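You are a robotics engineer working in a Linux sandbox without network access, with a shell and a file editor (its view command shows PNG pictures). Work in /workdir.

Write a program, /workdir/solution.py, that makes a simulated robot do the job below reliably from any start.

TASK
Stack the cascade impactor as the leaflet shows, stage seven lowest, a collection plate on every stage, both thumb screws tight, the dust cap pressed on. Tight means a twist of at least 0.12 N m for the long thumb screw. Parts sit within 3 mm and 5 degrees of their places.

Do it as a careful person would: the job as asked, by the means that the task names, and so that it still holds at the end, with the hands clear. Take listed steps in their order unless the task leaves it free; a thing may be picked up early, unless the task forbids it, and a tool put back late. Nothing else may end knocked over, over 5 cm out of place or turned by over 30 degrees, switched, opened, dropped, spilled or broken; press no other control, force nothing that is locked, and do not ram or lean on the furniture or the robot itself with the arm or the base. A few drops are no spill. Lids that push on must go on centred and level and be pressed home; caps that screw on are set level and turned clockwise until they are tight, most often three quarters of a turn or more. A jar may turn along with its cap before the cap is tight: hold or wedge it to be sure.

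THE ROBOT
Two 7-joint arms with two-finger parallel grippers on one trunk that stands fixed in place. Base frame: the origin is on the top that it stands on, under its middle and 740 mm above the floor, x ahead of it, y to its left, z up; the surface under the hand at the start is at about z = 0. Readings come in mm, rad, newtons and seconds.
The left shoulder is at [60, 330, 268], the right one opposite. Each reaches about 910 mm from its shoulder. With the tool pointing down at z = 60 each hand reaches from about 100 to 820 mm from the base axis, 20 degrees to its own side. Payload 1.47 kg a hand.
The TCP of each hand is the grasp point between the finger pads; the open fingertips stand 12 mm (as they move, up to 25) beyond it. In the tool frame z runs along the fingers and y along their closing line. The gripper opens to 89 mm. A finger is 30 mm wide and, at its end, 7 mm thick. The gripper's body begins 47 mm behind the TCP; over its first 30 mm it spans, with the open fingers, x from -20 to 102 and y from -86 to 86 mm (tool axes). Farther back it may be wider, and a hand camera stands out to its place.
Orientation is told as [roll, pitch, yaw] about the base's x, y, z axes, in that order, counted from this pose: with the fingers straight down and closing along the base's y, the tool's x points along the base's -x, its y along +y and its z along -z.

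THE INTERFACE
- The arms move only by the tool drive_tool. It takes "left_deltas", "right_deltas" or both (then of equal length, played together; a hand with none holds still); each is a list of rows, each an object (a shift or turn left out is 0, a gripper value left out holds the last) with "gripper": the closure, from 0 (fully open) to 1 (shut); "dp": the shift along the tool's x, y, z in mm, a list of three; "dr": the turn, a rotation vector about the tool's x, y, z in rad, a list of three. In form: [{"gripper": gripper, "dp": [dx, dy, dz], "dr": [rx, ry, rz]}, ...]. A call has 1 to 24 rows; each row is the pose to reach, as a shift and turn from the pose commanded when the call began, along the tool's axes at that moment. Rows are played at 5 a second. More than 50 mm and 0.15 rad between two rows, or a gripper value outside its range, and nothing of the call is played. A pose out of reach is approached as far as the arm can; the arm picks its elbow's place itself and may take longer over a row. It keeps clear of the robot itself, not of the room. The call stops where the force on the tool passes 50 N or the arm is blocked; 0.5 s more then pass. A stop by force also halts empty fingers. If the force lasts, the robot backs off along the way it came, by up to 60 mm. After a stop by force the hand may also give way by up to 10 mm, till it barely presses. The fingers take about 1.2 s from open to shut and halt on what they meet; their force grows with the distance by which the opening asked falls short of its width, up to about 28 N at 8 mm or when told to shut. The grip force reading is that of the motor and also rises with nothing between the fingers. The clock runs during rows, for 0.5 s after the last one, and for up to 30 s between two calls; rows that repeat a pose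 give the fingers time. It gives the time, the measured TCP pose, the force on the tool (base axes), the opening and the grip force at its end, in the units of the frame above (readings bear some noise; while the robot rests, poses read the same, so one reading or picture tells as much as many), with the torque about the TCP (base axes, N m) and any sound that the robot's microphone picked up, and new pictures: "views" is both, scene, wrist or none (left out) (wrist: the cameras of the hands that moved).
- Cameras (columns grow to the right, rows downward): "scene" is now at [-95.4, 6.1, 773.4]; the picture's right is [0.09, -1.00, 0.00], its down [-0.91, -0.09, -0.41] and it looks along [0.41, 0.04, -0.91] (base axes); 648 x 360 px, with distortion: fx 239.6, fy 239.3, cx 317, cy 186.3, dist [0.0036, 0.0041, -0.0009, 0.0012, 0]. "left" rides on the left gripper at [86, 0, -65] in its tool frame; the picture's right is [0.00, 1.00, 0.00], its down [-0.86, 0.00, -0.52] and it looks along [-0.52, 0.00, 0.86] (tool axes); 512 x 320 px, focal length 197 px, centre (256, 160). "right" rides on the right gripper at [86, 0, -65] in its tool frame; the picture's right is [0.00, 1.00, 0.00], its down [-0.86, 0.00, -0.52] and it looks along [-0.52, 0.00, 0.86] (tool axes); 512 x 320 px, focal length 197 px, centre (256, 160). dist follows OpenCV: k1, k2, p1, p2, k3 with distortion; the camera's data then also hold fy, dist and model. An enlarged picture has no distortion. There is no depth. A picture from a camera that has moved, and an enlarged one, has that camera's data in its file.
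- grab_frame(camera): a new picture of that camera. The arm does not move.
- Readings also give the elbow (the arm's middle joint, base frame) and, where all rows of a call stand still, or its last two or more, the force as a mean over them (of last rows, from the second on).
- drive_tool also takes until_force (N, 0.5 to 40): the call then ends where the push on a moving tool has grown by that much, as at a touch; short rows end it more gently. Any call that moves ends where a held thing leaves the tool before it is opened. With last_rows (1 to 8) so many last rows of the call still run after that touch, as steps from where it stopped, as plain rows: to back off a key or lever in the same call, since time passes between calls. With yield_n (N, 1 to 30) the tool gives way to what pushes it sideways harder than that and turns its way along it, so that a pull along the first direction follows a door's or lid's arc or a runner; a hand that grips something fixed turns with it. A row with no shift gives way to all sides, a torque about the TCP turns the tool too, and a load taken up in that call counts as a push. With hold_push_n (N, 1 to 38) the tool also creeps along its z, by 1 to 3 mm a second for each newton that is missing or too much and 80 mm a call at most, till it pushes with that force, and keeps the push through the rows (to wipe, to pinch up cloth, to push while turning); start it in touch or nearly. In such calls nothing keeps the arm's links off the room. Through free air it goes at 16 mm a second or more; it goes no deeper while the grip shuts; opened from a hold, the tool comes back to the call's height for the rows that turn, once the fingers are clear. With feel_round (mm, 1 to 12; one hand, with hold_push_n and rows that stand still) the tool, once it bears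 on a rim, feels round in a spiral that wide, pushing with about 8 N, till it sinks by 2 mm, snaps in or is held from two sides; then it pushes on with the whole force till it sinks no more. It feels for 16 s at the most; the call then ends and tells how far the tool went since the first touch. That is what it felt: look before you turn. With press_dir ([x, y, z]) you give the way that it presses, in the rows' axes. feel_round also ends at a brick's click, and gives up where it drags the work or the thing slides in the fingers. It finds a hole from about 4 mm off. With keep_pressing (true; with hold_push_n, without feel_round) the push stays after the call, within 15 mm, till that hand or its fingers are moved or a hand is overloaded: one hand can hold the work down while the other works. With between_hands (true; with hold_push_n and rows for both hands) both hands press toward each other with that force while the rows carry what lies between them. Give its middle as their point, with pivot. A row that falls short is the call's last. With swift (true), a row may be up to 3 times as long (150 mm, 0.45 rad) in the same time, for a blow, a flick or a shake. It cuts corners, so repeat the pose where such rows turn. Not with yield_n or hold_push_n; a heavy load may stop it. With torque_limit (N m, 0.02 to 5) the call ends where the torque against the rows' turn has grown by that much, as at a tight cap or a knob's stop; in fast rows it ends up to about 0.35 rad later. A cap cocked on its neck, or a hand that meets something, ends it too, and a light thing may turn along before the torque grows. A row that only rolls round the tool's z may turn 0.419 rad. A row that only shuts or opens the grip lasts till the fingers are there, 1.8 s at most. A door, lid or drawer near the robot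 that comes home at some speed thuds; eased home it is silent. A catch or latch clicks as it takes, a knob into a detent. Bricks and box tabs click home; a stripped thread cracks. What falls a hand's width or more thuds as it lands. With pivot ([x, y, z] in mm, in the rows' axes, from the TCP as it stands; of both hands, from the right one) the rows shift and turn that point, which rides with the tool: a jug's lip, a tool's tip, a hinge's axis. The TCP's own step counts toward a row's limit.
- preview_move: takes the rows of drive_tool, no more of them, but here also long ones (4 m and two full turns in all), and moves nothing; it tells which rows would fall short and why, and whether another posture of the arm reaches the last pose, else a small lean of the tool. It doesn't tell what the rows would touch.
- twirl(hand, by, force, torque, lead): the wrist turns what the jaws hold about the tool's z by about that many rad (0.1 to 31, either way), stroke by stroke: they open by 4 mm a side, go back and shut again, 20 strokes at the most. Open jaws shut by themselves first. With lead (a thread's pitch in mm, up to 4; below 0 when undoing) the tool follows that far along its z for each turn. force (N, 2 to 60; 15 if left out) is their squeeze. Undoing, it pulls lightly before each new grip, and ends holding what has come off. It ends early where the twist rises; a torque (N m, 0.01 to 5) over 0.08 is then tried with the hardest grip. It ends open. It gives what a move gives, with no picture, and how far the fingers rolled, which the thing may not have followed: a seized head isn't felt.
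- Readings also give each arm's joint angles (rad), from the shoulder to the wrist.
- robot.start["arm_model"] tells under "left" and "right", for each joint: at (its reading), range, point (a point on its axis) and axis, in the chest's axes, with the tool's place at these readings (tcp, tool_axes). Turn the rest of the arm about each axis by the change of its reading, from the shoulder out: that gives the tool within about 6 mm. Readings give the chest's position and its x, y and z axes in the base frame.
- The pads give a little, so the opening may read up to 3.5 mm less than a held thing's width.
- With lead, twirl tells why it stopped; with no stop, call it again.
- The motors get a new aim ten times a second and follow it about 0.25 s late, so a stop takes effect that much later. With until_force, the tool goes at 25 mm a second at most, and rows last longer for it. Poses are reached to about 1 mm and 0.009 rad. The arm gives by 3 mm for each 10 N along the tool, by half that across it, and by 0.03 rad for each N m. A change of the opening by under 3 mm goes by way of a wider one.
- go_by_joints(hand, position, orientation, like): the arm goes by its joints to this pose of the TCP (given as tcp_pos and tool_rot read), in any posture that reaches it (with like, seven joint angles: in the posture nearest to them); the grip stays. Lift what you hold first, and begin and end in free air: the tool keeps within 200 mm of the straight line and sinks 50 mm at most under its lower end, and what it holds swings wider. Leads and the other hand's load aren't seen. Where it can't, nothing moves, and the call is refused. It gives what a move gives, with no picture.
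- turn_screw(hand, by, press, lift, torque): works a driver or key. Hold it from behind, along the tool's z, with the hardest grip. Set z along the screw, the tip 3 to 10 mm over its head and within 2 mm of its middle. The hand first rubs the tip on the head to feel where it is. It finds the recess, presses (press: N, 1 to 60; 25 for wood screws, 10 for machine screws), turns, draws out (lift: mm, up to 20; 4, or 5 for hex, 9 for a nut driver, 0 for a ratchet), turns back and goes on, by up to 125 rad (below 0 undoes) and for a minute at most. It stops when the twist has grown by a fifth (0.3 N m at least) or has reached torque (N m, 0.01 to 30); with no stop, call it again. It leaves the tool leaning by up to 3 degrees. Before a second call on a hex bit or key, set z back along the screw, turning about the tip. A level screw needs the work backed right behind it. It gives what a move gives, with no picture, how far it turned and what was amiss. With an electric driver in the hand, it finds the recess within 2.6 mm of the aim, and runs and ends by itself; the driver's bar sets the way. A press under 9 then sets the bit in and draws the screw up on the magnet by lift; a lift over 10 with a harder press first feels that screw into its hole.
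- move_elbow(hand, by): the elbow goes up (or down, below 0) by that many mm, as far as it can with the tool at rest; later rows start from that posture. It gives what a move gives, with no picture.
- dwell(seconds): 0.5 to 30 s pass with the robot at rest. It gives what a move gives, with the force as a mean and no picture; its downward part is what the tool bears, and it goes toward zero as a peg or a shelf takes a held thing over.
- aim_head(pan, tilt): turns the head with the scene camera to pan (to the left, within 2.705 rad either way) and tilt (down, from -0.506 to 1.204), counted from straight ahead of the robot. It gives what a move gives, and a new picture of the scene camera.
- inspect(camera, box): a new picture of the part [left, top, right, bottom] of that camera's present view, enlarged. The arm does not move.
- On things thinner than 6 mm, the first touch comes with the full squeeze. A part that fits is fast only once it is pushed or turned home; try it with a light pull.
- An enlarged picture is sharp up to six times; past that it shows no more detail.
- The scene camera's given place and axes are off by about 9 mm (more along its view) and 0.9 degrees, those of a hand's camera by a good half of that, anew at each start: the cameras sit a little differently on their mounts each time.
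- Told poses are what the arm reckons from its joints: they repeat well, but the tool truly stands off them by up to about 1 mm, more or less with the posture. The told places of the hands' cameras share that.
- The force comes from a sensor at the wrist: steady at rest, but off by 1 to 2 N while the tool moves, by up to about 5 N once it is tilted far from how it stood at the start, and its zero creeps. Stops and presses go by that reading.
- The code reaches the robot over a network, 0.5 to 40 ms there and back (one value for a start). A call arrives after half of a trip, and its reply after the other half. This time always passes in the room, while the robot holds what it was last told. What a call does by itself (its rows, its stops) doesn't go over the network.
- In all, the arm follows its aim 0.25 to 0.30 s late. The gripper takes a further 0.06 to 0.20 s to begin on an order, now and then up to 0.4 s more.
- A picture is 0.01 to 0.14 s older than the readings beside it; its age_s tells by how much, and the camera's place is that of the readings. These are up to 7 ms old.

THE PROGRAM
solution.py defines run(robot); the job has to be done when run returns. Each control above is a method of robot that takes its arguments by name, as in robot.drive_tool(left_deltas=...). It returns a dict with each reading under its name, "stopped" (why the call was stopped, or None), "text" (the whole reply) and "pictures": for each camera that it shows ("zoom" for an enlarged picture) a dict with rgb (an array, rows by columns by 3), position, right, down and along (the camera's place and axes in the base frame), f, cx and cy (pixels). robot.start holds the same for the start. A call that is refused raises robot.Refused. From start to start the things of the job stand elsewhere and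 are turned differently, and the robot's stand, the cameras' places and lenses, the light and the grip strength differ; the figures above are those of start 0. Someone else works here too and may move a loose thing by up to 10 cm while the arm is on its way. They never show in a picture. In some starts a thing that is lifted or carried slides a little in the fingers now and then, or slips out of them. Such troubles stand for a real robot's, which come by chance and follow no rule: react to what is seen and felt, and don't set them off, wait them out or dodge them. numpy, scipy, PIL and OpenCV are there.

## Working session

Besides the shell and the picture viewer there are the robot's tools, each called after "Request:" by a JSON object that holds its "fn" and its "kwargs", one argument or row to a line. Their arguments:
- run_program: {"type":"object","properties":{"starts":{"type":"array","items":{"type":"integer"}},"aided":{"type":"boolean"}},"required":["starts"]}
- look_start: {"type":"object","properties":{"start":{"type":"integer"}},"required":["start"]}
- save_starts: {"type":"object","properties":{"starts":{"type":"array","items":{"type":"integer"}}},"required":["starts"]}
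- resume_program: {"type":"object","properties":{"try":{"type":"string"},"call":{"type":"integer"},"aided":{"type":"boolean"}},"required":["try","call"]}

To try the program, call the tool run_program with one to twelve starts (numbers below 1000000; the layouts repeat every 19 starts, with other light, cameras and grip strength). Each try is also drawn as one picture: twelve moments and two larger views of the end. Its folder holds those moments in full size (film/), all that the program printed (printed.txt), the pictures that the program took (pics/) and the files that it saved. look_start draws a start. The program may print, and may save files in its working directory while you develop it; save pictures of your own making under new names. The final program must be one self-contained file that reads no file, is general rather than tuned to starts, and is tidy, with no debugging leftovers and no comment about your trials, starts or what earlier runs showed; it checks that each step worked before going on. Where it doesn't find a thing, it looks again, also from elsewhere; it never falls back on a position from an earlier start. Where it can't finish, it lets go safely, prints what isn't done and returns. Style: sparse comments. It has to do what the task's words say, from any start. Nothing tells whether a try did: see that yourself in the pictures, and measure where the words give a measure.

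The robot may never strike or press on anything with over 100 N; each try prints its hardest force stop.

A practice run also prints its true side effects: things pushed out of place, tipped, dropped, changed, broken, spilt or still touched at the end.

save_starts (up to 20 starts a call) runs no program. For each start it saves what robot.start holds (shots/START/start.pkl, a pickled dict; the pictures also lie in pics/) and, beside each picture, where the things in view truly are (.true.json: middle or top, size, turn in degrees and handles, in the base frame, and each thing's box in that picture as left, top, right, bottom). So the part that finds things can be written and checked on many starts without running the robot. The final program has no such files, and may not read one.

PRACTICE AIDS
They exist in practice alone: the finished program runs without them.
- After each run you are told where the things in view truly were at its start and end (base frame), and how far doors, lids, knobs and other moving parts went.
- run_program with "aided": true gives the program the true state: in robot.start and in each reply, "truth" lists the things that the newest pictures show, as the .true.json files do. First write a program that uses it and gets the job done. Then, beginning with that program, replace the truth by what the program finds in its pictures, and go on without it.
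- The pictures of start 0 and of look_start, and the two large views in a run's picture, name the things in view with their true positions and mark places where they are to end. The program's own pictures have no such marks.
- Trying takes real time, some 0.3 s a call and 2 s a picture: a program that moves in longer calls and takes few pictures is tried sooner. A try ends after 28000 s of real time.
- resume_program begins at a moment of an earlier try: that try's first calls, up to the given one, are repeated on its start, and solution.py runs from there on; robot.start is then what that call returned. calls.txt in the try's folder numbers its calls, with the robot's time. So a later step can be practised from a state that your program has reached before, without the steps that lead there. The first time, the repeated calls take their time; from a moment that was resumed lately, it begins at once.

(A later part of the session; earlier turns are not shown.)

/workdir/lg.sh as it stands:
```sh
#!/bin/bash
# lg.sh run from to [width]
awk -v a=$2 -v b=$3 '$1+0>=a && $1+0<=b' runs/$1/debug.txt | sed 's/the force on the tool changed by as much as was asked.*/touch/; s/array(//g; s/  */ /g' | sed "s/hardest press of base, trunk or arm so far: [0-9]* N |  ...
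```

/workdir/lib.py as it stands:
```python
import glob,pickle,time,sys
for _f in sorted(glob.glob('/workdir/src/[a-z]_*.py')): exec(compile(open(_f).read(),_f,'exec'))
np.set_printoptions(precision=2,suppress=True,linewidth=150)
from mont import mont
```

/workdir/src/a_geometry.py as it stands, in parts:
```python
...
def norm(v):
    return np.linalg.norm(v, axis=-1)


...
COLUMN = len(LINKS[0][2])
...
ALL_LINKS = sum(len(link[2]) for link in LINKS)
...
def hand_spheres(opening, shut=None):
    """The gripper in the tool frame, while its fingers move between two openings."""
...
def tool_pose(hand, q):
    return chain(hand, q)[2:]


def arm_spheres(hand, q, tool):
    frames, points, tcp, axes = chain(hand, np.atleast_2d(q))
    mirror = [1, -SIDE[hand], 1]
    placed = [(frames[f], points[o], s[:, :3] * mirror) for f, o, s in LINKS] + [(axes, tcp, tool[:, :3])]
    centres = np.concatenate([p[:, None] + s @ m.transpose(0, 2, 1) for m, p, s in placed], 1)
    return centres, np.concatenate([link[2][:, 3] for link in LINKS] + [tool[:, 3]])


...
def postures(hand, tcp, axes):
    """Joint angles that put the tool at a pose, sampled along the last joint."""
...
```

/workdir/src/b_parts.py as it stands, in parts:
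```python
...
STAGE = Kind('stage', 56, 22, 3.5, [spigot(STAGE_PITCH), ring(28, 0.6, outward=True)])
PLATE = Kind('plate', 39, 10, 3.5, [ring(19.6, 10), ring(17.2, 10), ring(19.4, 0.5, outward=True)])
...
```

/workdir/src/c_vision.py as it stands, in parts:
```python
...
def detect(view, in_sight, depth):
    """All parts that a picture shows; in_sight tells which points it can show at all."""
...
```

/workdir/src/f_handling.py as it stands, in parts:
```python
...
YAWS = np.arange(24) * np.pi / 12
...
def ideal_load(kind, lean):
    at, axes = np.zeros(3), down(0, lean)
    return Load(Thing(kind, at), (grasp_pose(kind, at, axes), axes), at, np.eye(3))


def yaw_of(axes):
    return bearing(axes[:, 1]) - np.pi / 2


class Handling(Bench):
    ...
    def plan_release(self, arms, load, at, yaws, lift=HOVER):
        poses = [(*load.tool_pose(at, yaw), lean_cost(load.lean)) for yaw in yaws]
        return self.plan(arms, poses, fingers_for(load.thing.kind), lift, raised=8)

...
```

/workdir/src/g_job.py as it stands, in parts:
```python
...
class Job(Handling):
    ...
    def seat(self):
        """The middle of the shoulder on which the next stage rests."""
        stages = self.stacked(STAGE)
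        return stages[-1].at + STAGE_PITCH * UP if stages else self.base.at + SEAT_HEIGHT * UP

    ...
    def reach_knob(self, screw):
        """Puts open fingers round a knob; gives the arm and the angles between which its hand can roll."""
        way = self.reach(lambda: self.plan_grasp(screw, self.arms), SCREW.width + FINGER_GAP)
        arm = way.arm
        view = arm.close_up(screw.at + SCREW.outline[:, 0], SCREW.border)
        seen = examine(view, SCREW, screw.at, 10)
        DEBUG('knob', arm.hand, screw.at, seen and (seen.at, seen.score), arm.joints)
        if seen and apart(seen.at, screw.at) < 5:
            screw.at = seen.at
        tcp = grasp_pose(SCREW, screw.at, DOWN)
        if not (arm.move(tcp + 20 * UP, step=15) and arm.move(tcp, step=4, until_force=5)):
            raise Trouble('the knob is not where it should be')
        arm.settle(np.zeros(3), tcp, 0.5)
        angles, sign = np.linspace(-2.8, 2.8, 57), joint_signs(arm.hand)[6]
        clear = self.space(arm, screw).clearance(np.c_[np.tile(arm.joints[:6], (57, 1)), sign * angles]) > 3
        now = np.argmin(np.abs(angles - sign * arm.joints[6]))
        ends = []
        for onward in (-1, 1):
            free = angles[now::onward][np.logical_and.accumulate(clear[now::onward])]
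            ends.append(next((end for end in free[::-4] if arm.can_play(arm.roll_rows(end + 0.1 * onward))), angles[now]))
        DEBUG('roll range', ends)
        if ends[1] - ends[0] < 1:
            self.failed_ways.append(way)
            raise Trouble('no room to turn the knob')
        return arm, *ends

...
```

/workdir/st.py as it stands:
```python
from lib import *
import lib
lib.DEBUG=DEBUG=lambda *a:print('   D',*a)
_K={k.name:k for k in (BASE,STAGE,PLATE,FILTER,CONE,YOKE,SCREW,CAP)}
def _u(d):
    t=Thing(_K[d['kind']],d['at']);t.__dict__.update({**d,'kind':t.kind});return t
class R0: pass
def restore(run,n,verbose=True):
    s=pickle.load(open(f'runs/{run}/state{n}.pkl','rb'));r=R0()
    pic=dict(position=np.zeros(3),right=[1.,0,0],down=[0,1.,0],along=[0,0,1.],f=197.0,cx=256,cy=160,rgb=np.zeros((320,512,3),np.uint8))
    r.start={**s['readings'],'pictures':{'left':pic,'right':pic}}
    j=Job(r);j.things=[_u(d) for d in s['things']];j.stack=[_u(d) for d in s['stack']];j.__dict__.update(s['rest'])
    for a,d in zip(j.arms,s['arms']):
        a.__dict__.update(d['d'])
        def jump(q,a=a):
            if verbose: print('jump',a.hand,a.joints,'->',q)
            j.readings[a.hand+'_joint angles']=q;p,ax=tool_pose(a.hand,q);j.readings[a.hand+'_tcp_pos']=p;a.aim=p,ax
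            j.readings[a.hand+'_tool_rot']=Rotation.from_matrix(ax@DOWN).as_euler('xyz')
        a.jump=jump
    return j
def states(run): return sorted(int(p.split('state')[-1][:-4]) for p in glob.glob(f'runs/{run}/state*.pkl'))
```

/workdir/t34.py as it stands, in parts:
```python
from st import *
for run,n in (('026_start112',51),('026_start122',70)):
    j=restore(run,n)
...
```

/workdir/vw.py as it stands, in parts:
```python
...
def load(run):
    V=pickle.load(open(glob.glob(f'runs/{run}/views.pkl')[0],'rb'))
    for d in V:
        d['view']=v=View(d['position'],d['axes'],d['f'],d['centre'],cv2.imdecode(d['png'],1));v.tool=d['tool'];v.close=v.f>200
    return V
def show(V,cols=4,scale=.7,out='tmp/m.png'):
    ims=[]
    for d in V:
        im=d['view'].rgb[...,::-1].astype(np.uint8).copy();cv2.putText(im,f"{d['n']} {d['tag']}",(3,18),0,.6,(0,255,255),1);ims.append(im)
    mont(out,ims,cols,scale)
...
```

```bash
cd /workdir; ./lg.sh 026_start112 0 920 200 | grep "over\|seen\|aside\|TROUBLE" | cut -c1-170
```

```text
56 seen filter right [222.33 39.24 0. ] ('filter', [221.58, 37.19, 0. ]), 0.68) cost 0.31 [ 1.18 0.18 -0.02 2.5 0.01 0.46 -0.16]
89 aside [256. 70. 0.] -0.23 0.35
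95 seen filter right [256. 70. 0.] ('filter', [256.68, 70.09, -0.19]), 0.72) cost 0.91 [ 1.12 0.37 -0.01 2.15 0.02 0.81 0.05]
103 over right -0.2 cost 3.14 [ 0.94 0.77 0.53 1.56 -0.32 0.77 2.58]
120 seen black stage left [ 37.68 662.03 0. ] ('black stage', [ 38.51, 661.95, 0.42]), 0.57) cost 0.31 [-1.58 0.01 -0.06 2.74 0. 0.38 -0.07]
135 aside [208. 70. 0.] 0.45 0.31
144 seen black stage right [208. 70. 0.] ('black stage', [208.86, 68.21, -0.52]), 0.49) cost 0.33 [ 1.4 0.25 -0.17 2.41 0.09 0.49 -0.42]
166 aside [244. 70. 0.] -0.2 0.34
174 seen black stage left [244. 70. 0.] ('black stage', [243.87, 72.61, 0.43]), 0.5) cost 1.11 [0.86 0.2 0.07 2.43 0.05 0.91 0.1 ]
182 over left -0.4 cost 2.86 [ 0.5 -0.93 -0.85 3.09 -0.47 1.21 0.81]
202 seen plate right [220.08 153.75 0. ] ('plate', [220.28, 153.82, -0.08]), 0.6) cost 0.31 [ 1.22 0.44 0.03 2.09 -0.02 0.61 -0.04]
214 over right 0.0 cost 1.99 [ 1.41 0.76 -0.03 1.35 0.03 1.04 0.85]
238 seen purple stage right [ 55.66 199.1 0. ] ('purple stage', [ 55.6 , 199.47, -0.28]), 0.41) cost 1.46 [ 1.43 0.5 0.16 2. -0.13 0.65 -2.26]
268 aside [244. 70. 0.] 0.27 0.33
276 seen purple stage left [244. 70. 0.] ('purple stage', [243.94, 71.82, 0.46]), 0.54) cost 1.11 [0.86 0.2 0.07 2.43 0.05 0.91 0.1 ]
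284 over left -0.4 cost 2.25 [ 0.4 -0.79 0.03 3.08 -0.13 1.23 -0.3 ]
300 seen plate right [321.61 165.1 0. ] ('plate', [322.81, 163.91, -0.07]), 0.61) cost 0.31 [ 1.05 0.58 0.04 1.86 -0.03 0.7 0.06]
310 over right 0.0 cost 2.03 [ 1.41 0.74 -0.03 1.33 0.03 1.08 0.85]
334 seen blue stage left [196.61 609.67 0. ] ('blue stage', [195.08, 610.56, -0.1 ]), 0.57) cost 0.31 [-1.06 -0.05 -0.05 2.82 -0.01 0.37 -0.06]
349 aside [244. 118. 0.] 0.58 0.31
358 seen blue stage right [244. 118. 0.] ('blue stage', [244.28, 116.35, -0.48]), 0.52) cost 0.32 [ 1.09 0.39 0.09 2.19 -0.07 0.57 0.18]
366 over right 0.0 cost 2.07 [ 1.41 0.74 -0.03 1.34 0.03 1.06 0.85]
380 seen plate right [335.19 82.47 0. ] ('plate', [335.63, 80.93, -0.4 ]), 0.6) cost 0.31 [ 0.91 0.41 0.07 2.14 -0.05 0.59 -0.03]
390 over right 0.0 cost 2.11 [ 1.41 0.72 -0.04 1.3 0.03 1.12 0.85]
408 seen green stage right [346.56 285.93 0. ] ('green stage', [347.47, 285.99, -0.26]), 0.53) cost 0.33 [ 1.12 0.98 0.03 1.16 -0.03 1.01 0.1 ]
416 over right 0.0 cost 1.97 [ 1.41 0.73 -0.03 1.31 0.03 1.11 0.85]
435 seen plate right [375.33 -21.44 0. ] ('plate', [375. , -25.05, -0.69]), 0.58) cost 0.32 [ 0.82 0.28 -0.04 2.36 0.02 0.51 0.23]
443 over right 0.0 cost 2.14 [ 1.4 0.71 -0.03 1.27 0.02 1.16 0.85]
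460 seen yellow stage left [ 22.24 446.59 0. ] ('yellow stage', [ 20.86, 445.09, 0.46]), 0.56) cost 2.02 [-1.56 -0.45 -0.41 3.1 -0.25 0.89 0.14]
468 over left -0.4 cost 1.59 [ 0.21 -0.85 -0.01 2.94 -0.03 1.46 -0.04]
482 seen plate left [129.11 175.41 0. ] ('plate', [130.11, 173.88, 0.51]), 0.63) cost 1.13 [ 1.26 -0.26 0.01 2.96 -0.15 0.83 -0.17]
490 over left -0.4 cost 1.68 [ 0.22 -0.88 -0.01 2.88 -0.03 1.54 -0.04]
509 seen orange stage left [312.42 716.33 0. ] ('orange stage', [312.99, 710.51, 0.33]), 0.57) cost 1.11 [-1.04 0.57 0.04 1.84 -0. 1.14 0.05]
518 over left -0.4 cost 1.58 [ 0.22 -0.88 -0.01 2.9 -0.03 1.52 -0.04]
535 seen plate right [414.31 204.28 0. ] ('plate', [414.93, 204.73, 0.54]), 0.54) cost 0.57 [ 0.91 0.82 0.11 1.43 -0.1 0.89 -1.84]
549 aside [340. 106. 0.] 0.21 0.31
557 seen plate left [340. 106. 0.] ('plate', [339.41, 108.21, 0.42]), 0.56) cost 0.93 [ 0.32 0.16 0.34 2.49 -0.04 0.7 0.17]
568 over left -0.2 cost 1.76 [-0.04 -1.26 0.02 2.97 0.11 1.61 0.48]
584 seen red stage left [201.2 482.16 0. ] ('red stage', [200.8 , 482.38, 0.57]), 0.52) cost 1.11 [-0.73 -0.1 -0.09 2.82 -0.03 0.83 -0.01]
592 over left -0.4 cost 1.54 [ 0.22 -0.9 -0. 2.85 -0.02 1.59 -0.04]
611 seen plate right [ 7.12 91.56 0. ] ('plate', [ 7.79, 91.09, -0.29]), 0.64) cost 1.83 [1.44 0.39 0.13 2.14 0.29 0.92 0.57]
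620 over right -0.4 cost 2.06 [1.14 0.58 0.16 1.39 0.34 1.11 1.65]
636 seen cone left [348.02 490.98 0. ] ('cone', [347.82, 491.38, 1.16]), 0.56) cost 0.91 [-0.6 0.09 0.09 2.59 -0.01 0.67 0.02]
644 over left -0.2 cost 1.64 [ 0.36 -1.25 -0.02 2.93 -0.1 1.65 -0.43]
661 seen yoke left [341.83 375.57 0. ] ('yoke', [341.14, 376.46, -0.36]), 0.7) cost 0.33 [-0.12 -0.13 -0.04 2.9 -0.02 0.37 -0.56]
680 aside [292. 130. 0.] 0.33 0.31
687 seen yoke right [292. 130. 0.] ('yoke', [292.53, 129.39, -2.57]), 0.63) cost 2.15 [ 0.19 0.68 0.69 2.04 0.52 0.71 -2.11]
729 TROUBLE yoke no free spot for the yoke
755 TROUBLE yoke no free spot for the yoke
791 TROUBLE yoke no free spot for the yoke
827 TROUBLE yoke no free spot for the yoke
861 TROUBLE yoke no free spot for the yoke
901 TROUBLE yoke no free spot for the yoke
```

```bash
cd /workdir; ./lg.sh 026_start112 656 770 220; ls runs/026_start112/film
```

```text
656 locate [181.85 309.52 159.77] [-0.46 -0.64 1.5 ] 0.0 0.61
661 seen yoke left [341.83 375.57 0. ] ('yoke', [341.14, 376.46, -0.36]), 0.7) cost 0.33 [-0.12 -0.13 -0.04 2.9 -0.02 0.37 -0.56]
667 grip True 31.9 27.9 [ 0.5 0.3 -0.4] [-0.39 -0.09 0.15]
672 load [ 0.38 0. 27.2 ] [ 0.41 -0.34 27.17] 0.64 [ 0.4 -0.34 27.17] -0.0 0.64
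680 * drive_tool left stopped in row 9 (left hand): touch
680 aside [292. 130. 0.] 0.33 0.31
687 seen yoke right [292. 130. 0.] ('yoke', [292.53, 129.39, -2.57]), 0.63) cost 2.15 [ 0.19 0.68 0.69 2.04 0.52 0.71 -2.11]
694 grip True 31.9 27.5 [-0.6 0.3 0. ] [0.62 0.09 0.17]
698 * preview_move right right hand would fall short: row 2, 3 (row 2: the arm would meet the other arm; short by 4.0 mm and 0.0 rad; no clear posture reaches the last pose from here; it does with the tool turned by [0.0
698 FAILED WAY right [180.08 297.62 221.49] [ 1.38 0.08 0. 1.97 0.15 0.35 -0.2 ] 3.1
700 * preview_move right right hand would fall short: row 3 (row 3: the arm would meet the other arm; short by 41.0 mm and 0.0 rad; no clear posture reaches the last pose from here; it does with the tool turned by [0.017
700 FAILED WAY right [180.08 297.62 221.49] [ 0.35 0.16 1.06 1.97 -0.2 0.35 0.05] 3.98
700 route 60 1 35 3
703 * preview_move right right hand would fall short: row 2, 3 (row 2: the arm would meet the other arm; short by 4.0 mm and 0.0 rad; no clear posture reaches the last pose from here; it does with the tool turned by [0.0
703 FAILED WAY right [180.08 297.62 221.49] [ 2.43 0.18 -1.09 1.95 0.51 0.4 -0.45] 4.72
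703 route 60 27 25 4
707 * preview_move right right hand would fall short: row 3 (row 3: the arm would meet the other arm; short by 36.0 mm and 0.0 rad; no clear posture reaches the last pose from here; it does with the tool turned by [0.017
707 FAILED WAY right [180.08 297.62 221.49] [ 0.06 0.5 1.47 1.91 -0.88 0.52 0.5 ] 6.2
707 route 60 30 16 4
710 route 60 3 38 3
715 route 60 1 46 3
729 TROUBLE yoke no free spot for the yoke
737 route 60 3 43 3
741 route 60 1 32 3
746 route 60 2 29 3
751 route 60 1 21 3
755 TROUBLE yoke no free spot for the yoke
759 route 60 1 31 3
763 route 60 4 44 3
763 REFUSED right go_by_joints refused: it found no way there; nothing moved [ 2.68 0.43 -1.46 2.39 -0.53 0.64 1.84] [ 1.49 0.29 -0.57 1.82 -0.24 1.48 -0.57]
00_0s.png
01_50s.png
02_100s.png
03_144s.png
04_231s.png
05_364s.png
06_557s.png
07_726s.png
08_894s.png
09_1050s.png
10_1295s.png
11_1567s.png
```

```bash
cd /workdir; cat vw.py; cat src/c_vision.py; sed -n 707,735p runs/026_start112/calls.txt | tr '\n' ';'
```

```text
from lib import *
def load(run):
    V=pickle.load(open(glob.glob(f'runs/{run}/views.pkl')[0],'rb'))
    for d in V:
        d['view']=v=View(d['position'],d['axes'],d['f'],d['centre'],cv2.imdecode(d['png'],1));v.tool=d['tool'];v.close=v.f>200
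    return V
def show(V,cols=4,scale=.7,out='tmp/m.png'):
    ims=[]
    for d in V:
        im=d['view'].rgb[...,::-1].astype(np.uint8).copy();cv2.putText(im,f"{d['n']} {d['tag']}",(3,18),0,.6,(0,255,255),1);ims.append(im)
    mont(out,ims,cols,scale)
if __name__=='__main__':
    V=load(sys.argv[1]);a=sys.argv[2:]
    show([d for d in V if d['tag'] in a or str(d['n']) in a or any('-' in x and int(x.split('-')[0])<=d['n']<=int(x.split('-')[1]) for x in a)])


# ---------------------------------------------------------------- pictures

def edge_field(image):
    """Edge strength relative to the local contrast, as a vector at twice the angle of the edge's normal."""
    smooth = cv2.GaussianBlur(image, (0, 0), 0.8)
    gx, gy = cv2.Sobel(smooth, -1, 1, 0) / 8, cv2.Sobel(smooth, -1, 0, 1) / 8
    xx, yy, xy = (gx * gx).sum(2), (gy * gy).sum(2), (gx * gy).sum(2)
    energy = xx + yy
    scale = cv2.dilate(energy, np.ones((5, 5))) + 4 * np.median(energy[::3, ::3]) + 0.3
    return np.dstack([(xx - yy) / scale, 2 * xy / scale])


def without_shadows(field):
    levels = (127.5 + 127 * field).astype(np.uint8)
    return field + 1 - np.dstack([cv2.medianBlur(part, 13) for part in cv2.split(levels)]) / np.float32(127)


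def lookup(image, uv, border=cv2.BORDER_CONSTANT):
    flat = np.clip(uv, -9999, 9999).astype(np.float32).reshape(-1, uv.shape[-2], 2)
    values = cv2.remap(image, flat, None, cv2.INTER_LINEAR, borderMode=border)
    return values.reshape(uv.shape[:-1] + image.shape[2:])


def distinct(ranked, spacing, count):
    kept = []
    while len(ranked) and len(kept) < count:
        kept.append(ranked[0])
        ranked = ranked[norm(ranked - ranked[0]) > spacing]
    return np.array(kept)


class View:
    def __init__(self, position, axes, f, centre, rgb):
        self.position, self.axes, self.f, self.centre = position, axes, f, np.array(centre)
        self.rgb = np.asarray(rgb, np.float32)
        self.size = np.array(self.rgb.shape[1::-1])
        self.fields = {}
        self.told = self.tool = None
        self.close = False

    @classmethod
    def of(cls, picture):
        rgb, f, centre = picture['rgb'], picture['f'], (picture['cx'] - 0.5, picture['cy'] - 0.5)
        if 'dist' in picture:
            lens = np.array([[f, 0, centre[0]], [0, f, centre[1]], [0, 0, 1]])
            rgb = cv2.undistort(np.ascontiguousarray(rgb), lens, np.array(picture['dist'], float))
        axes = spin(rotvec(np.stack([picture[k] for k in ('right', 'down', 'along')], 1)))
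        return cls(np.array(picture['position'], float), axes, f, centre, rgb)

    def pixels(self, points):
        seen = (points - self.position) @ self.axes
        return seen[..., :2] / np.maximum(seen[..., 2:], 1) * self.f + self.centre

    def on_plane(self, uv, z):
        rays = np.insert((uv - self.centre) / self.f, 2, 1, -1) @ self.axes.T
        return self.position + rays * (z - self.position[2]) / np.minimum(rays[..., 2:], -0.05)

    def frames(self, points):
        uv = self.pixels(points)
        return np.all((uv > 1) & (uv < self.size - 2), -1)

    def grain(self, points):
        """The stretch of the table that a pixel covers."""
        steps = np.stack([self.pixels(points + e) - self.pixels(points) for e in np.eye(3)[:2]], -1)
        return np.maximum(np.abs(np.linalg.det(steps)), 1e-6) ** -0.5

    def colours(self, points):
        return lookup(self.rgb, self.pixels(points), cv2.BORDER_REPLICATE)

    def edges(self, blur=0):
        if not self.fields:
            self.fields[0] = without_shadows(edge_field(self.rgb)) if self.close else edge_field(self.rgb)
        if blur not in self.fields:
            self.fields[blur] = cv2.GaussianBlur(self.fields[0], (0, 0), blur)
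        return self.fields[blur]

    def match(self, outline, at, axes, blur=0):
        """How well an outline lies on edges, from about 0 to 1, for one pose or many."""
        seen_axes = (axes.swapaxes(-1, -2) @ self.axes).astype(np.float32)
        outline = outline.astype(np.float32)
        points = outline[:, 0] @ seen_axes + ((at - self.position) @ self.axes).astype(np.float32)[..., None, :]
        ways = outline[:, 1] @ seen_axes
        flat = points[..., :2] / np.maximum(points[..., 2:], 1)
        dx, dy = np.moveaxis(ways[..., :2] - flat * ways[..., 2:], -1, 0)
        field = lookup(self.edges(blur), flat * self.f + self.centre.astype(np.float32))
        along = (field[..., 0] * (dy * dy - dx * dx) - 2 * field[..., 1] * dx * dy) / (dx * dx + dy * dy + 1e-9)
        return along.mean(-1)

    def facing(self, outline, at, axes):
        return outline[((self.position - at - outline[:, 0] @ axes.T) * (outline[:, 2] @ axes.T)).sum(1) > 0]

    def fit(self, outline, at, axes, across, depth=0.0, turns=(0, 0, 0), pivot=None):
        """The best (place, axes, match) of an outline within the given ranges, found from coarse to fine."""
        outline = self.facing(outline, at, axes)
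        pivot = np.median(outline[:, 0, 2]) * UP if pivot is None else pivot
        ranges = np.r_[np.broadcast_to(across, 2), depth, turns]
        free = np.flatnonzero(ranges)

        def poses(values):
            x = np.zeros((len(values), 6))
            x[:, free] = values
            middle = at + axes @ pivot + x[:, :2] @ axes[:, :2].T
            rays = self.position - middle
            turned = axes @ spin(x[:, 3:])
            return middle + rays * x[:, 2:3] / (rays @ axes[:, 2:]) - turned @ pivot, turned

        places, turned = poses(np.vstack([np.zeros(len(free)), np.eye(len(free)) * 1e-3]))
        uv = self.pixels(places[:, None] + outline[:, 0] @ turned.transpose(0, 2, 1))
        per_pixel = np.minimum(1e-3 / np.maximum(norm(uv[1:] - uv[0]).max(1), 1e-9), ranges[free])
        step = 1.0
        while np.prod(2 * np.round(ranges[free] / per_pixel / step) + 1) > 2500:
            step *= 1.2
        tried = grid(*[np.arange(-n, n + 1) for n in np.round(ranges[free] / per_pixel / step)]) * step
        around = grid(*[[-1, 0, 1]] * len(free))
        around = around[np.abs(around).sum(1) <= 2]
        while True:
            scores = self.match(outline[::2] if step > 2 else outline, *poses(tried * per_pixel), int(step / 1.7))
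            best = distinct(tried[np.argsort(-scores)[:300]], 1.5 * max(step, 1), 14 if step > 0.7 else 3)
            if step < 0.1:
                place, turned = poses(best[:1] * per_pixel)
                return place[0], turned[0], float(scores.max())
            step *= 0.7
            tried = (best[:, None] + around * step).reshape(-1, len(free))
            tried = np.clip(tried, -ranges[free] / per_pixel, ranges[free] / per_pixel)


# ---------------------------------------------------------------- finding things

def shade(view, at, z, radii):
    """Colours on circles round a part's axis, relative to the table's colour."""
    around = heading(np.linspace(0, 2 * np.pi, 24, endpoint=False))
    own = view.colours(np.vstack([at * [1, 1, 0] + z * UP + r * around for r in radii]))
    table = view.colours(np.vstack([at * [1, 1, 0] + z * UP + (max(radii) + r) * around for r in (18, 25, 32)]))
    return own / np.maximum(np.median(table, 0), 1)


def colour_name(shades):
    hue, saturation, value = cv2.cvtColor(np.median(shades, 0).reshape(1, 1, 3), cv2.COLOR_RGB2HSV)[0, 0]
    if saturation > 0.33 and saturation * value > 0.2:
        return min(HUES, key=lambda name: abs(wrap(hue - HUES[name], 360)))
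    return 'black' if value < 0.55 else 'grey'


def unbroken(view, outline, at, axes):
    """Whether every side of a round outline lies on edges."""
    outline = view.facing(outline, at, axes)
    sides = bearing(outline[:, 0].T) % (2 * np.pi) // (np.pi / 3)
    return min(view.match(outline[sides == k], at, axes) for k in range(6)) > 0.12


def examine(view, kind, at, across, depth=0.0, yaw=None):
    """The thing with the shape of this kind that stands near a place, or None."""
    sweep = {BASE: np.pi / 2 if yaw is None else 0.1, YOKE: 0.1}.get(kind, 0)
    if kind in (PLATE, FILTER):
        foot, _, score = view.fit(FILTER.outline, at, np.eye(3), across, depth)
        face = shade(view, foot, foot[2] + 10, (5, 10, 14, 16)).mean(1)
        kind = FILTER if score > 0.48 and face.mean() > 1.25 and face.std() < 0.07 * face.mean() else PLATE
    at, axes, score = view.fit(kind.outline, at, turn(2, yaw or 0.0), across, depth, (0, 0, sweep))
    colour, right = None, False
    if kind is STAGE:
        colour = colour_name(shade(view, at, at[2] + 20, (19, 22, 25)))
        right = colour != 'grey' and score > 0.25
    elif kind in (PLATE, FILTER):
        right = score > 0.3 and colour_name(shade(view, at, at[2] + 10, (5, 10, 18))) == 'grey'
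    elif kind is CAP:
        right = score > 0.42 and colour_name(shade(view, at, at[2] + 15, (3, 7))) == 'red'
    elif kind is SCREW:
        face = shade(view, at, at[2] + 155, (2, 5, 8)).mean(1)
        least_score, most_grain = (0.33, 0.16) if view.close else (0.42, 0.07)
        right = score > least_score and face.mean() < 0.7 and face.std() < most_grain * face.mean()
    elif kind is CONE:
        bore = shade(view, at, at[2] + 62, (1, 2.5)).mean()
        right = score > 0.27 and bore < 0.8 and colour_name(shade(view, at, at[2] + 24, (20, 24))) == 'grey'
    elif kind is BASE:
        right = score > 0.29 and view.match(POSTS, at, axes) > 0.15
    elif kind is YOKE:
        right = score > 0.35
    if right and (kind in (CONE, BASE, YOKE) or unbroken(view, kind.outline, at, axes)):
        return Thing(kind, at, bearing(axes[:, 0]), colour, score)
    return None


def ring_peaks(field, radius):
    """Pixels round which edges form a circle of this radius, the clearest first."""
    v, u = np.mgrid[-int(radius) - 3:int(radius) + 4, -int(radius) - 3:int(radius) + 4]
    band = np.exp(-0.5 * ((np.hypot(u, v) - radius) / 0.7) ** 2)
    angle = 2 * np.arctan2(v, u)
    response = sum(cv2.filter2D(field[..., k], -1, band * wave(angle) / band.sum())
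                   for k, wave in enumerate((np.cos, np.sin)))
    peaks = np.argwhere((response > 0.17) & (response == cv2.dilate(response, np.ones((13, 13)))))
    return peaks[np.argsort(-response[tuple(peaks.T)])]


def legible(view, points, zoom=1):
    steep = apart(points, view.position) < 1.45 * view.position[2]
    return view.frames(points) & (view.grain(points) < 2.1 * zoom) & steep


def bare(view, at, radius):
    """Whether the table shows no edge round a place."""
    steps = np.arange(-radius, radius + 0.1, 1.5)
    patch = grid(steps, steps, [0.0]).reshape(len(steps), len(steps), 3)
    grey = cv2.GaussianBlur(np.log(view.colours(at * [1, 1, 0] + patch) + 10), (0, 0), 1)
    contrast = np.abs(grey - cv2.GaussianBlur(grey, (0, 0), 3)).max(2)
    return np.percentile(contrast[norm(patch) < radius], 98) < 0.03


def detect(view, in_sight, depth):
    """All parts that a picture shows; in_sight tells which points it can show at all."""
    cells = grid(np.arange(-330, 880, 30.0), np.arange(-930, 931, 30.0), [0.0])
    cells = cells[legible(view, cells)]
    if len(cells) < 4:
        return []
    pitch = float(np.clip(np.median(view.grain(cells)), 0.9, 1.4))
    xs, ys = (np.arange(cells[:, k].min() - 45, cells[:, k].max() + 45, pitch) for k in (0, 1))
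    ground = grid(xs, ys, [0.0]).reshape(len(xs), len(ys), 3)
    flat = view.colours(ground)
    field = edge_field(flat) * view.frames(ground)[..., None]
    guesses = []
    for kinds, radius, z in (([STAGE, CONE], 28, 18), ([STAGE], 22, 22), ([PLATE], 19.3, 10), ([CAP], 11.5, 14),
                             ([BASE], 22, 38), ([BASE], 28, 34), ([SCREW], 11.7, 163)):
        shrink = 1 - z / view.position[2]
        if shrink < 0.3:
            continue
        tops = view.position + (ground[tuple(ring_peaks(field, radius / shrink / pitch).T)] - view.position) * shrink
        for top in tops[in_sight(tops)][:25]:
            colour = colour_name(shade(view, top, z, (0.4 * radius, 0.75 * radius)))
            suits = {STAGE: colour != 'grey', CAP: colour == 'red', SCREW: shade(view, top, z, (3, 7)).mean() < 0.7}
            foot = top * [1, 1, 0]
            guesses += [(kind, foot + STAND_FLOOR * UP * (kind is SCREW), None) for kind in kinds
                        if suits.get(kind, colour == 'grey')]
    brightness = cv2.GaussianBlur(flat.max(2), (0, 0), 1)
    table = cv2.resize(cv2.medianBlur(brightness[::6, ::6].astype(np.uint8), 25), brightness.shape[::-1])
    for blob in cv2.findContours((brightness < 0.6 * table).astype(np.uint8), cv2.RETR_LIST, cv2.CHAIN_APPROX_NONE)[0]:
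        middle, (a, b), angle = cv2.minAreaRect(ground[blob[:, 0, 1], blob[:, 0, 0], :2].astype(np.float32))
        if 135 < max(a, b) < 175 and 26 < min(a, b) < 58:
            at = view.position + (np.r_[middle, 0] - view.position) * (1 - 5.5 / view.position[2])
            if in_sight(at[None])[0]:
                guesses.append((YOKE, at * [1, 1, 0], np.radians(angle + 90 * (b > a))))
    found = []
    for kind, at, yaw in guesses:
        if not any(thing.kind is kind and apart(thing.at, at) < 8 for thing in found):
            thing = examine(view, kind, at, 6, depth, yaw)
            if thing:
                top = thing.at + (at[2] + kind.height / 2) * UP if kind is not SCREW else thing.at + kind.height * UP
                level = view.on_plane(view.pixels(top), top[2] - thing.at[2] + at[2])
                thing.at = np.r_[level[:2], at[2]]
                found.append(thing)
    kept = []
    for thing in sorted(found, key=lambda t: -t.score * t.kind.width):
        if not any(overlap(thing, other) for other in kept):
            kept.append(thing)
    return [thing for thing in kept
            if view.frames(thing.at + thing.kind.outline[:, 0] @ turn(2, thing.yaw).T).mean() > 0.95]


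LEAFLET_HALF_WIDTH, LEAFLET_RUN, LEAFLET_HEIGHT, LEAFLET_FOOT, TABLE_DEPTH = 210.0, 140.0, 264.0, 190.0, 900.0


def find_leaflet(view):
    """The middle of the leaflet's front edge and the bearing in which it leans back, or None."""
    def sheet(across, up):
        return np.stack(np.broadcast_arrays(up * LEAFLET_RUN, across * LEAFLET_HALF_WIDTH, up * LEAFLET_HEIGHT), -1)

    grey = np.log(view.rgb.mean(2) + 10)
    ink = np.minimum(cv2.morphologyEx(grey, cv2.MORPH_BLACKHAT, np.ones((7, 7))), 0.3)
    ink = cv2.GaussianBlur(ink, (0, 0), 3)
    inside = sheet(*grid(np.linspace(-0.85, 0.85, 7), np.linspace(0.1, 0.8, 5)).T)
    beside = sheet(*np.vstack([grid([-1.2, 1.2], [0.1, 0.4, 0.8]), grid([-0.7, 0, 0.7], [-0.1, 1.15])]).T)
    places = grid(np.arange(150, 800, 15.0), np.arange(-550, 550, 15.0), [0.0])
    corners = sheet(np.array([-1, 1, 1, -1, -1]), np.array([0, 0, 1, 1, 0]))
    outline = np.vstack([line(a, b, (-1, 0, 0.5), 8) for a, b in zip(corners, corners[1:])])
    fits = []
    for yaw in np.arange(-1.4, 1.41, 0.1):
        on, off = (lookup(ink, view.pixels(places[:, None] + points @ turn(2, yaw).T)) for points in (inside, beside))
        printed = np.sqrt(on).mean(1) - 0.5 * np.sqrt(off).mean(1)
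        fits.append(view.fit(outline, places[printed.argmax()], turn(2, yaw), 70, 0, (0, 0, 0.08)))

    def merit(fit):
        paper, table = (lookup(grey, view.pixels(fit[0] + sheet(*np.vstack([
            grid(np.linspace(-1, 1, 20), [-out]), grid([-1 - out, 1 + out], np.linspace(0, 0.5, 8))]).T) @ fit[1].T))
            for out in (-0.02, 0.04))
        return fit[2] + np.clip(paper - table, 0, 0.25).mean()

    fits = sorted(fits, key=merit)[-8:]
    at, axes, score = max(fits + [view.fit(outline, *fit[:2], 25, 30, (0, 0, 0.12)) for fit in fits], key=merit)
    return (view.on_plane(view.pixels(at), 0), bearing(axes[:, 0])) if score > 0.22 else None


def leaflet_blocks(at, yaw):
    fronts = np.arange(8) / 8 * LEAFLET_RUN
    return [block(at + (front + LEAFLET_FOOT) / 2 * heading(yaw), (k + 1) / 8 * LEAFLET_HEIGHT, 8,
                  ((LEAFLET_FOOT - front) / 2, LEAFLET_HALF_WIDTH + 10), yaw) for k, front in enumerate(fronts)]


def find_wall(view, at, yaw):
    """A point and the bearing of the wall, from the dark ledge at the table's back behind the leaflet."""
    grey = np.log(view.rgb.mean(2) + 10)
    along = np.r_[-700:-250:15, 250:700:15][:, None]
    best = []
    for angle in yaw + np.arange(-0.22, 0.221, 0.015):
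        for distance in np.arange(200, 400, 5.0):
            ledge = at + distance * heading(angle) + along * heading(angle + np.pi / 2)
            front, dark, back = (lookup(grey, view.pixels(ledge + d * heading(angle)), cv2.BORDER_REPLICATE)
                                 for d in (-25, 0, 55))
            best.append((np.clip(np.minimum(front, back) - dark, 0, 0.3).mean(), distance, angle))
    score, distance, angle = max(best)
    if score < 0.04:
        distance, angle = 220, yaw
    return at + (distance + 10) * heading(angle), angle
707 996.2 s preview_move;708 999.3 s go_by_joints;709 1001.5 s go_by_joints;710 1002.9 s go_by_joints;711 1004.9 s go_by_joints;712 1006.8 s go_by_joints;713 1007.7 s go_by_joints;714 1007.8 s preview_move;715 1007.8 s grab_frame;716 1013.1 s go_by_joints;717 1016.8 s go_by_joints;718 1020.6 s go_by_joints;719 1020.6 s preview_move;720 1020.6 s grab_frame;721 1027.8 s go_by_joints;722 1027.8 s preview_move;723 1027.8 s grab_frame;724 1035.6 s go_by_joints;725 1035.6 s preview_move;726 1035.6 s grab_frame;727 1041.9 s go_by_joints;728 1041.9 s preview_move;729 1042.0 s grab_frame;730 1049.5 s dwell;731 1051.4 s go_by_joints;732 1051.4 s preview_move;733 1051.5 s grab_frame;734 1059.6 s go_by_joints;735 1060.9 s go_by_joints;
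```

```bash
cd /workdir; cat > t35.py <<'E'
from st import *
import vw
V=vw.load('026_start112');W=[d for d in V if 714<d['n']<760]
j=restore('026_start112',656)
print([(t.name,t.at.round()) for t in j.things])
for d in W[:8]:
    print(d['n'],d['tool'][0],[(t.name,t.at.round(),round(t.score,2)) for t in detect(d['view'],lambda p:np.ones(len(p),bool),5)], d['load'][1], yaw_of(d['tool'][1]), yaw_of(d['tool'][1]@d['load'][2]))
vw.show(W[:8])
E
OMP_NUM_THREADS=1 python3 t35.py
```

```text
[('screw', array([ 160., -113.,    8.])), ('screw', array([225., -89.,   8.])), ('base', array([180., 309.,   0.])), ('cap', array([115.,  39.,   0.])), ('yoke', array([342., 376.,   0.]))]
715 [336.5   55.83 144.43] [('filter', array([338.,  48.,   0.]), 0.63), ('cap', array([116.,  40.,   0.]), 0.68)] [-11.81   0.    29.3 ] -4.339487479364528 -4.339487479364528
720 [182.55 109.64 144.32] [('filter', array([176., 109.,   0.]), 0.59), ('cap', array([116.,  40.,   0.]), 0.62)] [-11.81   0.    29.3 ] 0.36806341504915974 0.36806341504915974
723 [267.29  85.58 144.46] [('filter', array([261.,  84.,   0.]), 0.64), ('cap', array([118.,  39.,   0.]), 0.51)] [-11.81   0.    29.3 ] 0.3696962472079397 0.3696962472079397
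726 [374.78  -4.12 145.29] [('filter', array([368.,  -2.,   0.]), 0.69), ('cap', array([118.,  40.,   0.]), 0.67)] [-11.81   0.    29.3 ] -0.15269571862371745 -0.15269571862371745
729 [303.96 130.35 144.74] [('filter', array([297., 131.,   0.]), 0.66), ('cap', array([115.,  41.,   0.]), 0.69)] [-11.81   0.    29.3 ] 0.10778214248476625 0.10778214248476625
733 [243.12  92.55 144.73] [('filter', array([237.,  95.,   0.]), 0.68), ('cap', array([116.,  40.,   0.]), 0.67)] [-11.81   0.    29.3 ] -0.15230086125458997 -0.15230086125458997
737 [110.52 142.96 145.01] [('filter', array([104., 144.,   0.]), 0.65), ('cap', array([116.,  39.,   0.]), 0.67)] [-11.81   0.    29.3 ] 0.1061954656994657 0.1061954656994657
741 [354.67 158.68 145.27] [('filter', array([360., 154.,   0.]), 0.68)] [-11.81   0.    29.3 ] -3.5549164514259552 -3.5549164514259552
```

View /workdir/tmp/m.png

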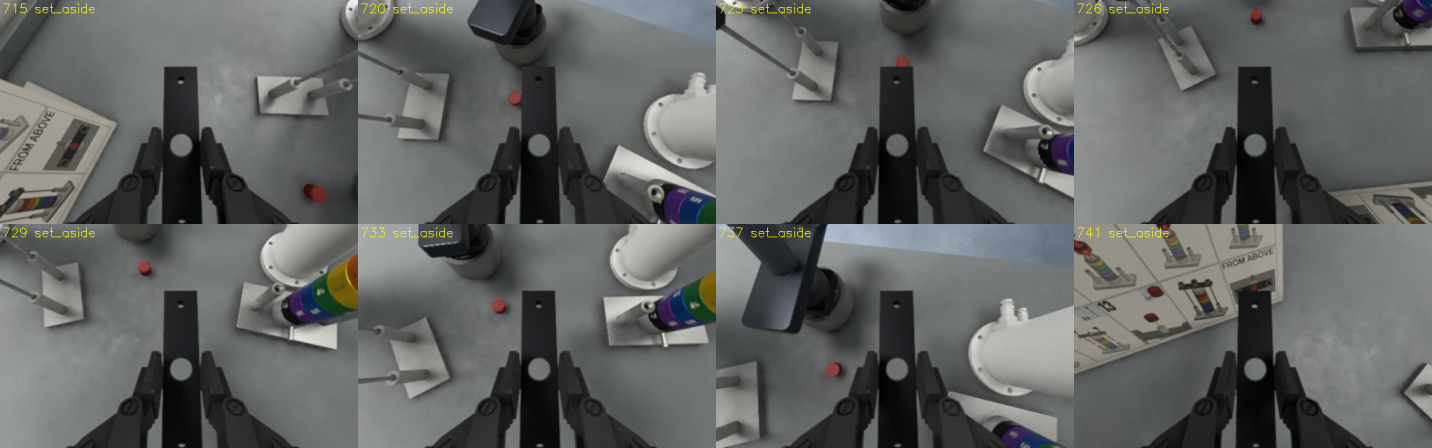

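```bash
cd /workdir; cat > t36.py <<'E'
from st import *
def rep(tag,q,ql,w):
    c,r=arm_spheres('right',np.array(q),hand_spheres(w));o,ro=arm_spheres('left',np.array(ql),hand_spheres(60))
    d=norm(c[0][:,None]-o[0])-r[:,None]-ro;d[:COLUMN]=999
    a,b=np.unravel_index(d.argmin(),d.shape);p,ax=tool_pose('right',np.array(q))
    print(tag,'gap %.1f'%d.min(),'own',a,a-ALL_LINKS,((c[0][a]-p)@ax).round(),'z',c[0][a][2].round(),'other',b,o[0][b].round(),'tcp',p.round(),'yaw %.2f'%yaw_of(ax),'left q1 %.2f'%ql[0])
for run,ns in (('026_start112',(112,228,326,375,403,430,452)),('026_start122',(159,247,276,366,391,444,497))):
  for n in ns:
    j=restore(run,n);print(run,n,j.arms[0].joints,j.arms[1].joints,j.arms[1].opening)
    rep('   ok',j.arms[1].joints,j.arms[0].joints,j.arms[1].opening)
j=restore('026_start112',112)
for kind in (STAGE,PLATE):
    w=j.plan_release([j.arms[1]],ideal_load(kind,0),j.seat(),YAWS)
    print(w.park);rep('refused',w.postures[-1],w.park,kind.width)
E
OMP_NUM_THREADS=1 python3 t36.py
```

```text
026_start112 112 [ 0.96 -0.45  0.02  1.3   0.01  2.29 -0.01] [ 0.94  0.61  0.54  1.47 -0.2   0.98  2.52] 50.0
   ok gap 31.3 own 52 15 [  0.  42. -94.] z 272.0 other 8 [ 60. 330. 268.] tcp [179. 311. 180.] yaw -4.19 left q1 0.96
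026_start112 228 [ 0.77 -0.45  0.01  1.3   0.01  2.29 -0.01] [ 1.32  0.68  0.1   1.18 -0.07  1.29  0.89] 50.0
   ok gap 26.5 own 39 2 [ -46.    0. -100.] z 296.0 other 8 [ 60. 330. 268.] tcp [183. 309. 196.] yaw -2.62 left q1 0.77
026_start112 326 [ 0.6  -0.45  0.    1.3  -0.    2.29  0.  ] [1.38 0.67 0.   1.14 0.   1.33 0.86] 50.0
   ok gap 32.7 own 65 28 [ -0. -42. -94.] z 310.0 other 8 [ 60. 330. 268.] tcp [181. 310. 215.] yaw -2.62 left q1 0.60
026_start112 375 [ 0.76 -0.45  0.02  1.3   0.01  2.29 -0.02] [ 0.97  0.78  0.72  1.13 -0.49  1.39  1.09] 67.0
   ok gap 29.5 own 65 28 [  0. -42. -94.] z 303.0 other 8 [ 60. 330. 268.] tcp [180. 309. 209.] yaw -2.61 left q1 0.76
026_start112 403 [ 0.61 -0.45 -0.    1.3   0.    2.29 -0.  ] [ 1.38  0.68  0.01  1.07 -0.    1.39  0.86] 50.0
   ok gap 38.9 own 62 25 [  0. -47. -40.] z 273.0 other 8 [ 60. 330. 268.] tcp [182. 310. 233.] yaw -2.62 left q1 0.61
026_start112 430 [ 0.61 -0.45 -0.    1.3   0.    2.29 -0.  ] [ 1.38  0.68  0.01  1.09 -0.    1.38  0.86] 67.0
   ok gap 36.8 own 62 25 [  0. -56. -44.] z 272.0 other 8 [ 60. 330. 268.] tcp [182. 310. 228.] yaw -2.62 left q1 0.61
026_start112 452 [ 0.61 -0.45 -0.    1.3   0.    2.29 -0.  ] [ 1.37  0.69  0.02  1.   -0.02  1.45  0.87] 50.0
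   ok gap 35.7 own 27 -10 [ -57.  136. -255.] z 505.0 other 43 [217. 181. 575.] tcp [182. 311. 251.] yaw -2.62 left q1 0.61
026_start122 159 [ 1.14 -0.45  0.03  1.3   0.01  2.29 -0.02] [1.28 0.84 0.11 0.98 0.11 1.27 1.85] 50.0
   ok gap 31.1 own 39 2 [ -46.   -0. -100.] z 287.0 other 8 [ 60. 330. 268.] tcp [174. 355. 180.] yaw -3.66 left q1 1.14
026_start122 247 [-0.29 -0.94 -0.04  2.87  0.04  1.6   0.21] [ 1.15 -0.45  0.02  1.3   0.01  2.29 -0.02] 67.0
   ok gap 374.9 own 56 19 [ 11. -37.  15.] z 577.0 other 12 [-22. 223. 348.] tcp [ 134. -141.  592.] yaw -1.94 left q1 -0.29
026_start122 276 [ 0.6  -0.45  0.    1.3   0.    2.29 -0.  ] [1.31 0.82 0.07 0.95 0.14 1.31 1.85] 50.0
   ok gap 34.9 own 41 4 [-11.  29.  19.] z 182.0 other 5 [ 60. 330. 174.] tcp [174. 354. 199.] yaw -3.67 left q1 0.60
026_start122 366 [-0.4  -0.98 -0.05  2.84  0.1   1.66  0.35] [ 0.81 -0.45 -0.    1.3  -0.    2.29  0.01] 67.0
   ok gap 395.2 own 9 -28 [-205.  -80.  324.] z 268.0 other 12 [-12. 213. 343.] tcp [ 201. -185.  592.] yaw -2.34 left q1 -0.40
026_start122 391 [ 0.38 -0.45  0.01  1.3   0.01  2.29 -0.01] [1.32 0.84 0.05 0.86 0.16 1.38 1.84] 50.0
   ok gap 35.2 own 41 4 [-11.  29.  19.] z 200.0 other 6 [ 60. 330. 206.] tcp [174. 356. 216.] yaw -3.66 left q1 0.38
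026_start122 444 [-0.19 -0.93 -0.02  2.77  0.    1.71  0.05] [ 1.35 -0.45  0.02  1.3   0.01  2.29 -0.03] 50.0
   ok gap 352.0 own 37 0 [ 87.  -0. -79.] z 671.0 other 24 [ 27. 335. 517.] tcp [  94. -131.  592.] yaw -1.74 left q1 -0.19
026_start122 497 [-0.2  -0.93 -0.02  2.7   0.    1.77  0.05] [ 1.17 -0.45  0.01  1.3   0.01  2.29 -0.01] 50.0
   ok gap 372.2 own 37 0 [ 87.  -0. -79.] z 671.0 other 26 [100. 344. 514.] tcp [ 134. -141.  592.] yaw -1.94 left q1 -0.20
[ 1.   -0.45  0.    1.3   0.    2.29  0.  ]
refused gap 21.0 own 39 2 [ -46.   -0. -100.] z 274.0 other 8 [ 60. 330. 268.] tcp [180. 309. 174.] yaw -2.62 left q1 1.00
[ 1.   -0.45  0.    1.3   0.    2.29  0.  ]
refused gap 21.2 own 39 2 [ -46.   -0. -100.] z 276.0 other 8 [ 60. 330. 268.] tcp [180. 309. 176.] yaw -2.62 left q1 1.00
```

```bash
cd /workdir; grep -H "DROPPED\|slipped" runs/*/debug.txt | grep -v TROUBLE | sed 's/  */ /g' | cut -c1-170; grep -l "slipped" runs/*/printed.txt; ls -d runs/0[12][0-9]_*/debug.txt | wc -l; for r in runs/02[0-6]_*; do echo -n "$(basename $r):$(wc -l < $r/calls.txt) "; done
```

```text
runs/026_start111/debug.txt:346 DROPPED drive_tool left the orange stage has slipped out [581.3 280.3 91.9]
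runs/026_start119/debug.txt:360 DROPPED drive_tool right the yellow stage has slipped out [ 91.4 146.5 140.7]
runs/026_start122/debug.txt:508 DROPPED drive_tool left the green stage has slipped out [360.3 183.9 140.9]
runs/026_start122/debug.txt:863 DROPPED drive_tool left the yoke has slipped out [375.2 496.3 78.1]
runs/014_start82/printed.txt
runs/021_start105/printed.txt
runs/021_start98/printed.txt
runs/026_start111/printed.txt
runs/026_start119/printed.txt
runs/026_start122/printed.txt
34
020_start80:736 021_start100:693 021_start101:749 021_start102:710 021_start103:473 021_start104:1267 021_start105:740 021_start106:646 021_start95:831 021_start96:737 021_start97:888 021_start98:1275 021_start99:465 022_start100:5 022_start104:5 022_start95:5 022_start96:5 023_start96:8 024_start100:96 024_start104:101 024_start3:101 024_start5:93 024_start9:101 024_start98:95 025_start100:22 026_start107:751 026_start108:720 026_start109:782 026_start110:831 026_start111:747 026_start112:937 026_start113:796 026_start117:775 026_start119:827 026_start120:783 026_start122:1261 026_start123:809 
```

```bash
cd /workdir; grep -H " tight \|pressed\|roll range" runs/026_*/debug.txt | sed 's/  */ /g; s#runs/026_start##; s#/debug.txt##; s/np.float64//g' | awk -F: '{a[$1]=a[$1] " |" substr($2,index($2," "))} END{for(k in a) print k, a[k]}' | sed 's/roll range//g; s/\([0-9]\.[0-9][0-9]\)[0-9]*/\1/g' | sort | cut -c1-260
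```

```text
107  |  [-2.8, 2.8] |  [-2.8, 2.8] |  [-2.8, 2.8] | tight True 5.1 proud -0.25 |  [-2.8, 2.8] | tight True 10.2 proud -0.35 | pressed 0.25 [-4.8 1.8 22.2]
108  |  [-2.8, 2.8] |  [-2.8, 2.8] |  [-2.8, 2.8] | tight True 5.1 proud 0.65 |  [-2.8, 2.8] | tight True 10.2 proud -0.75 | pressed -1.35 [-6.7 -2. 23.3]
109  |  [-2.8, 2.8] |  [-2.8, 2.8] |  [-2.69, 2.8] | tight True 15.0 proud -0.15 |  [-2.8, 2.8] | tight True 10.2 proud -0.05 | pressed -0.75 [-4.9 0.5 21.8]
110  |  [-2.8, 2.8] |  [-2.8, 2.8] |  [-2.8, 2.8] | tight True 10.2 proud -0.25 |  [-2.8, 2.8] | tight True 10.2 proud -0.25 | pressed -1.25 [-3.3 4.6 21.5]
111  |  [-2.8, 2.8] |  [-2.8, 2.8] |  [-2.8, 2.8] | tight True 5.1 proud 0.05 |  [-2.8, 2.8] | tight True 5.1 proud -0.05 | pressed 0.75 [-1.5 -4.9 21. ]
113  |  [-2.8, 2.8] |  [-2.8, 2.8] |  [-2.8, 2.8] | tight True 10.2 proud 0.15 |  [-2.8, 2.8] | tight True 10.2 proud -0.15 | pressed -1.05 [-7.8 -1.2 22.2]
117  |  [-2.8, 2.8] |  [-2.8, 2.8] |  [-2.8, 2.8] | tight True 5.1 proud -0.65 |  [-2.8, 2.8] | tight True 10.2 proud -0.95 | pressed 0.35 [-4.3 2.7 21.3]
119  |  [-2.8, 2.8] |  [-2.8, 2.8] |  [-2.8, 2.8] | tight True 5.1 proud -0.25 |  [-2.8, 2.8] | tight True 10.2 proud 0.05 | pressed -0.75 [-1.5 -4.8 22.2]
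120  |  [-2.8, 2.8] |  [-2.8, 2.8] |  [-2.8, 2.8] | tight True 10.2 proud 0.05 |  [-2.8, 2.8] | tight True 10.2 proud -0.15 | pressed 0.35 [-3.6 0.8 21.9]
122  |  [-2.59, 2.39] |  [0.89, 2.3] |  [1.09, 2.3] | tight True 5.6 proud 0.05 |  [-2.4, 2.2] | tight True 12.3 proud 0.25 | pressed 0.55 [-1. -0.3 21.5]
123  |  [-2.8, 2.8] |  [-2.8, 2.8] |  [-2.8, 2.8] | tight True 5.1 proud -0.25 |  [-2.8, 2.8] | tight True 5.1 proud -0.35 | pressed 0.55 [-1.9 3.4 22.9]
```

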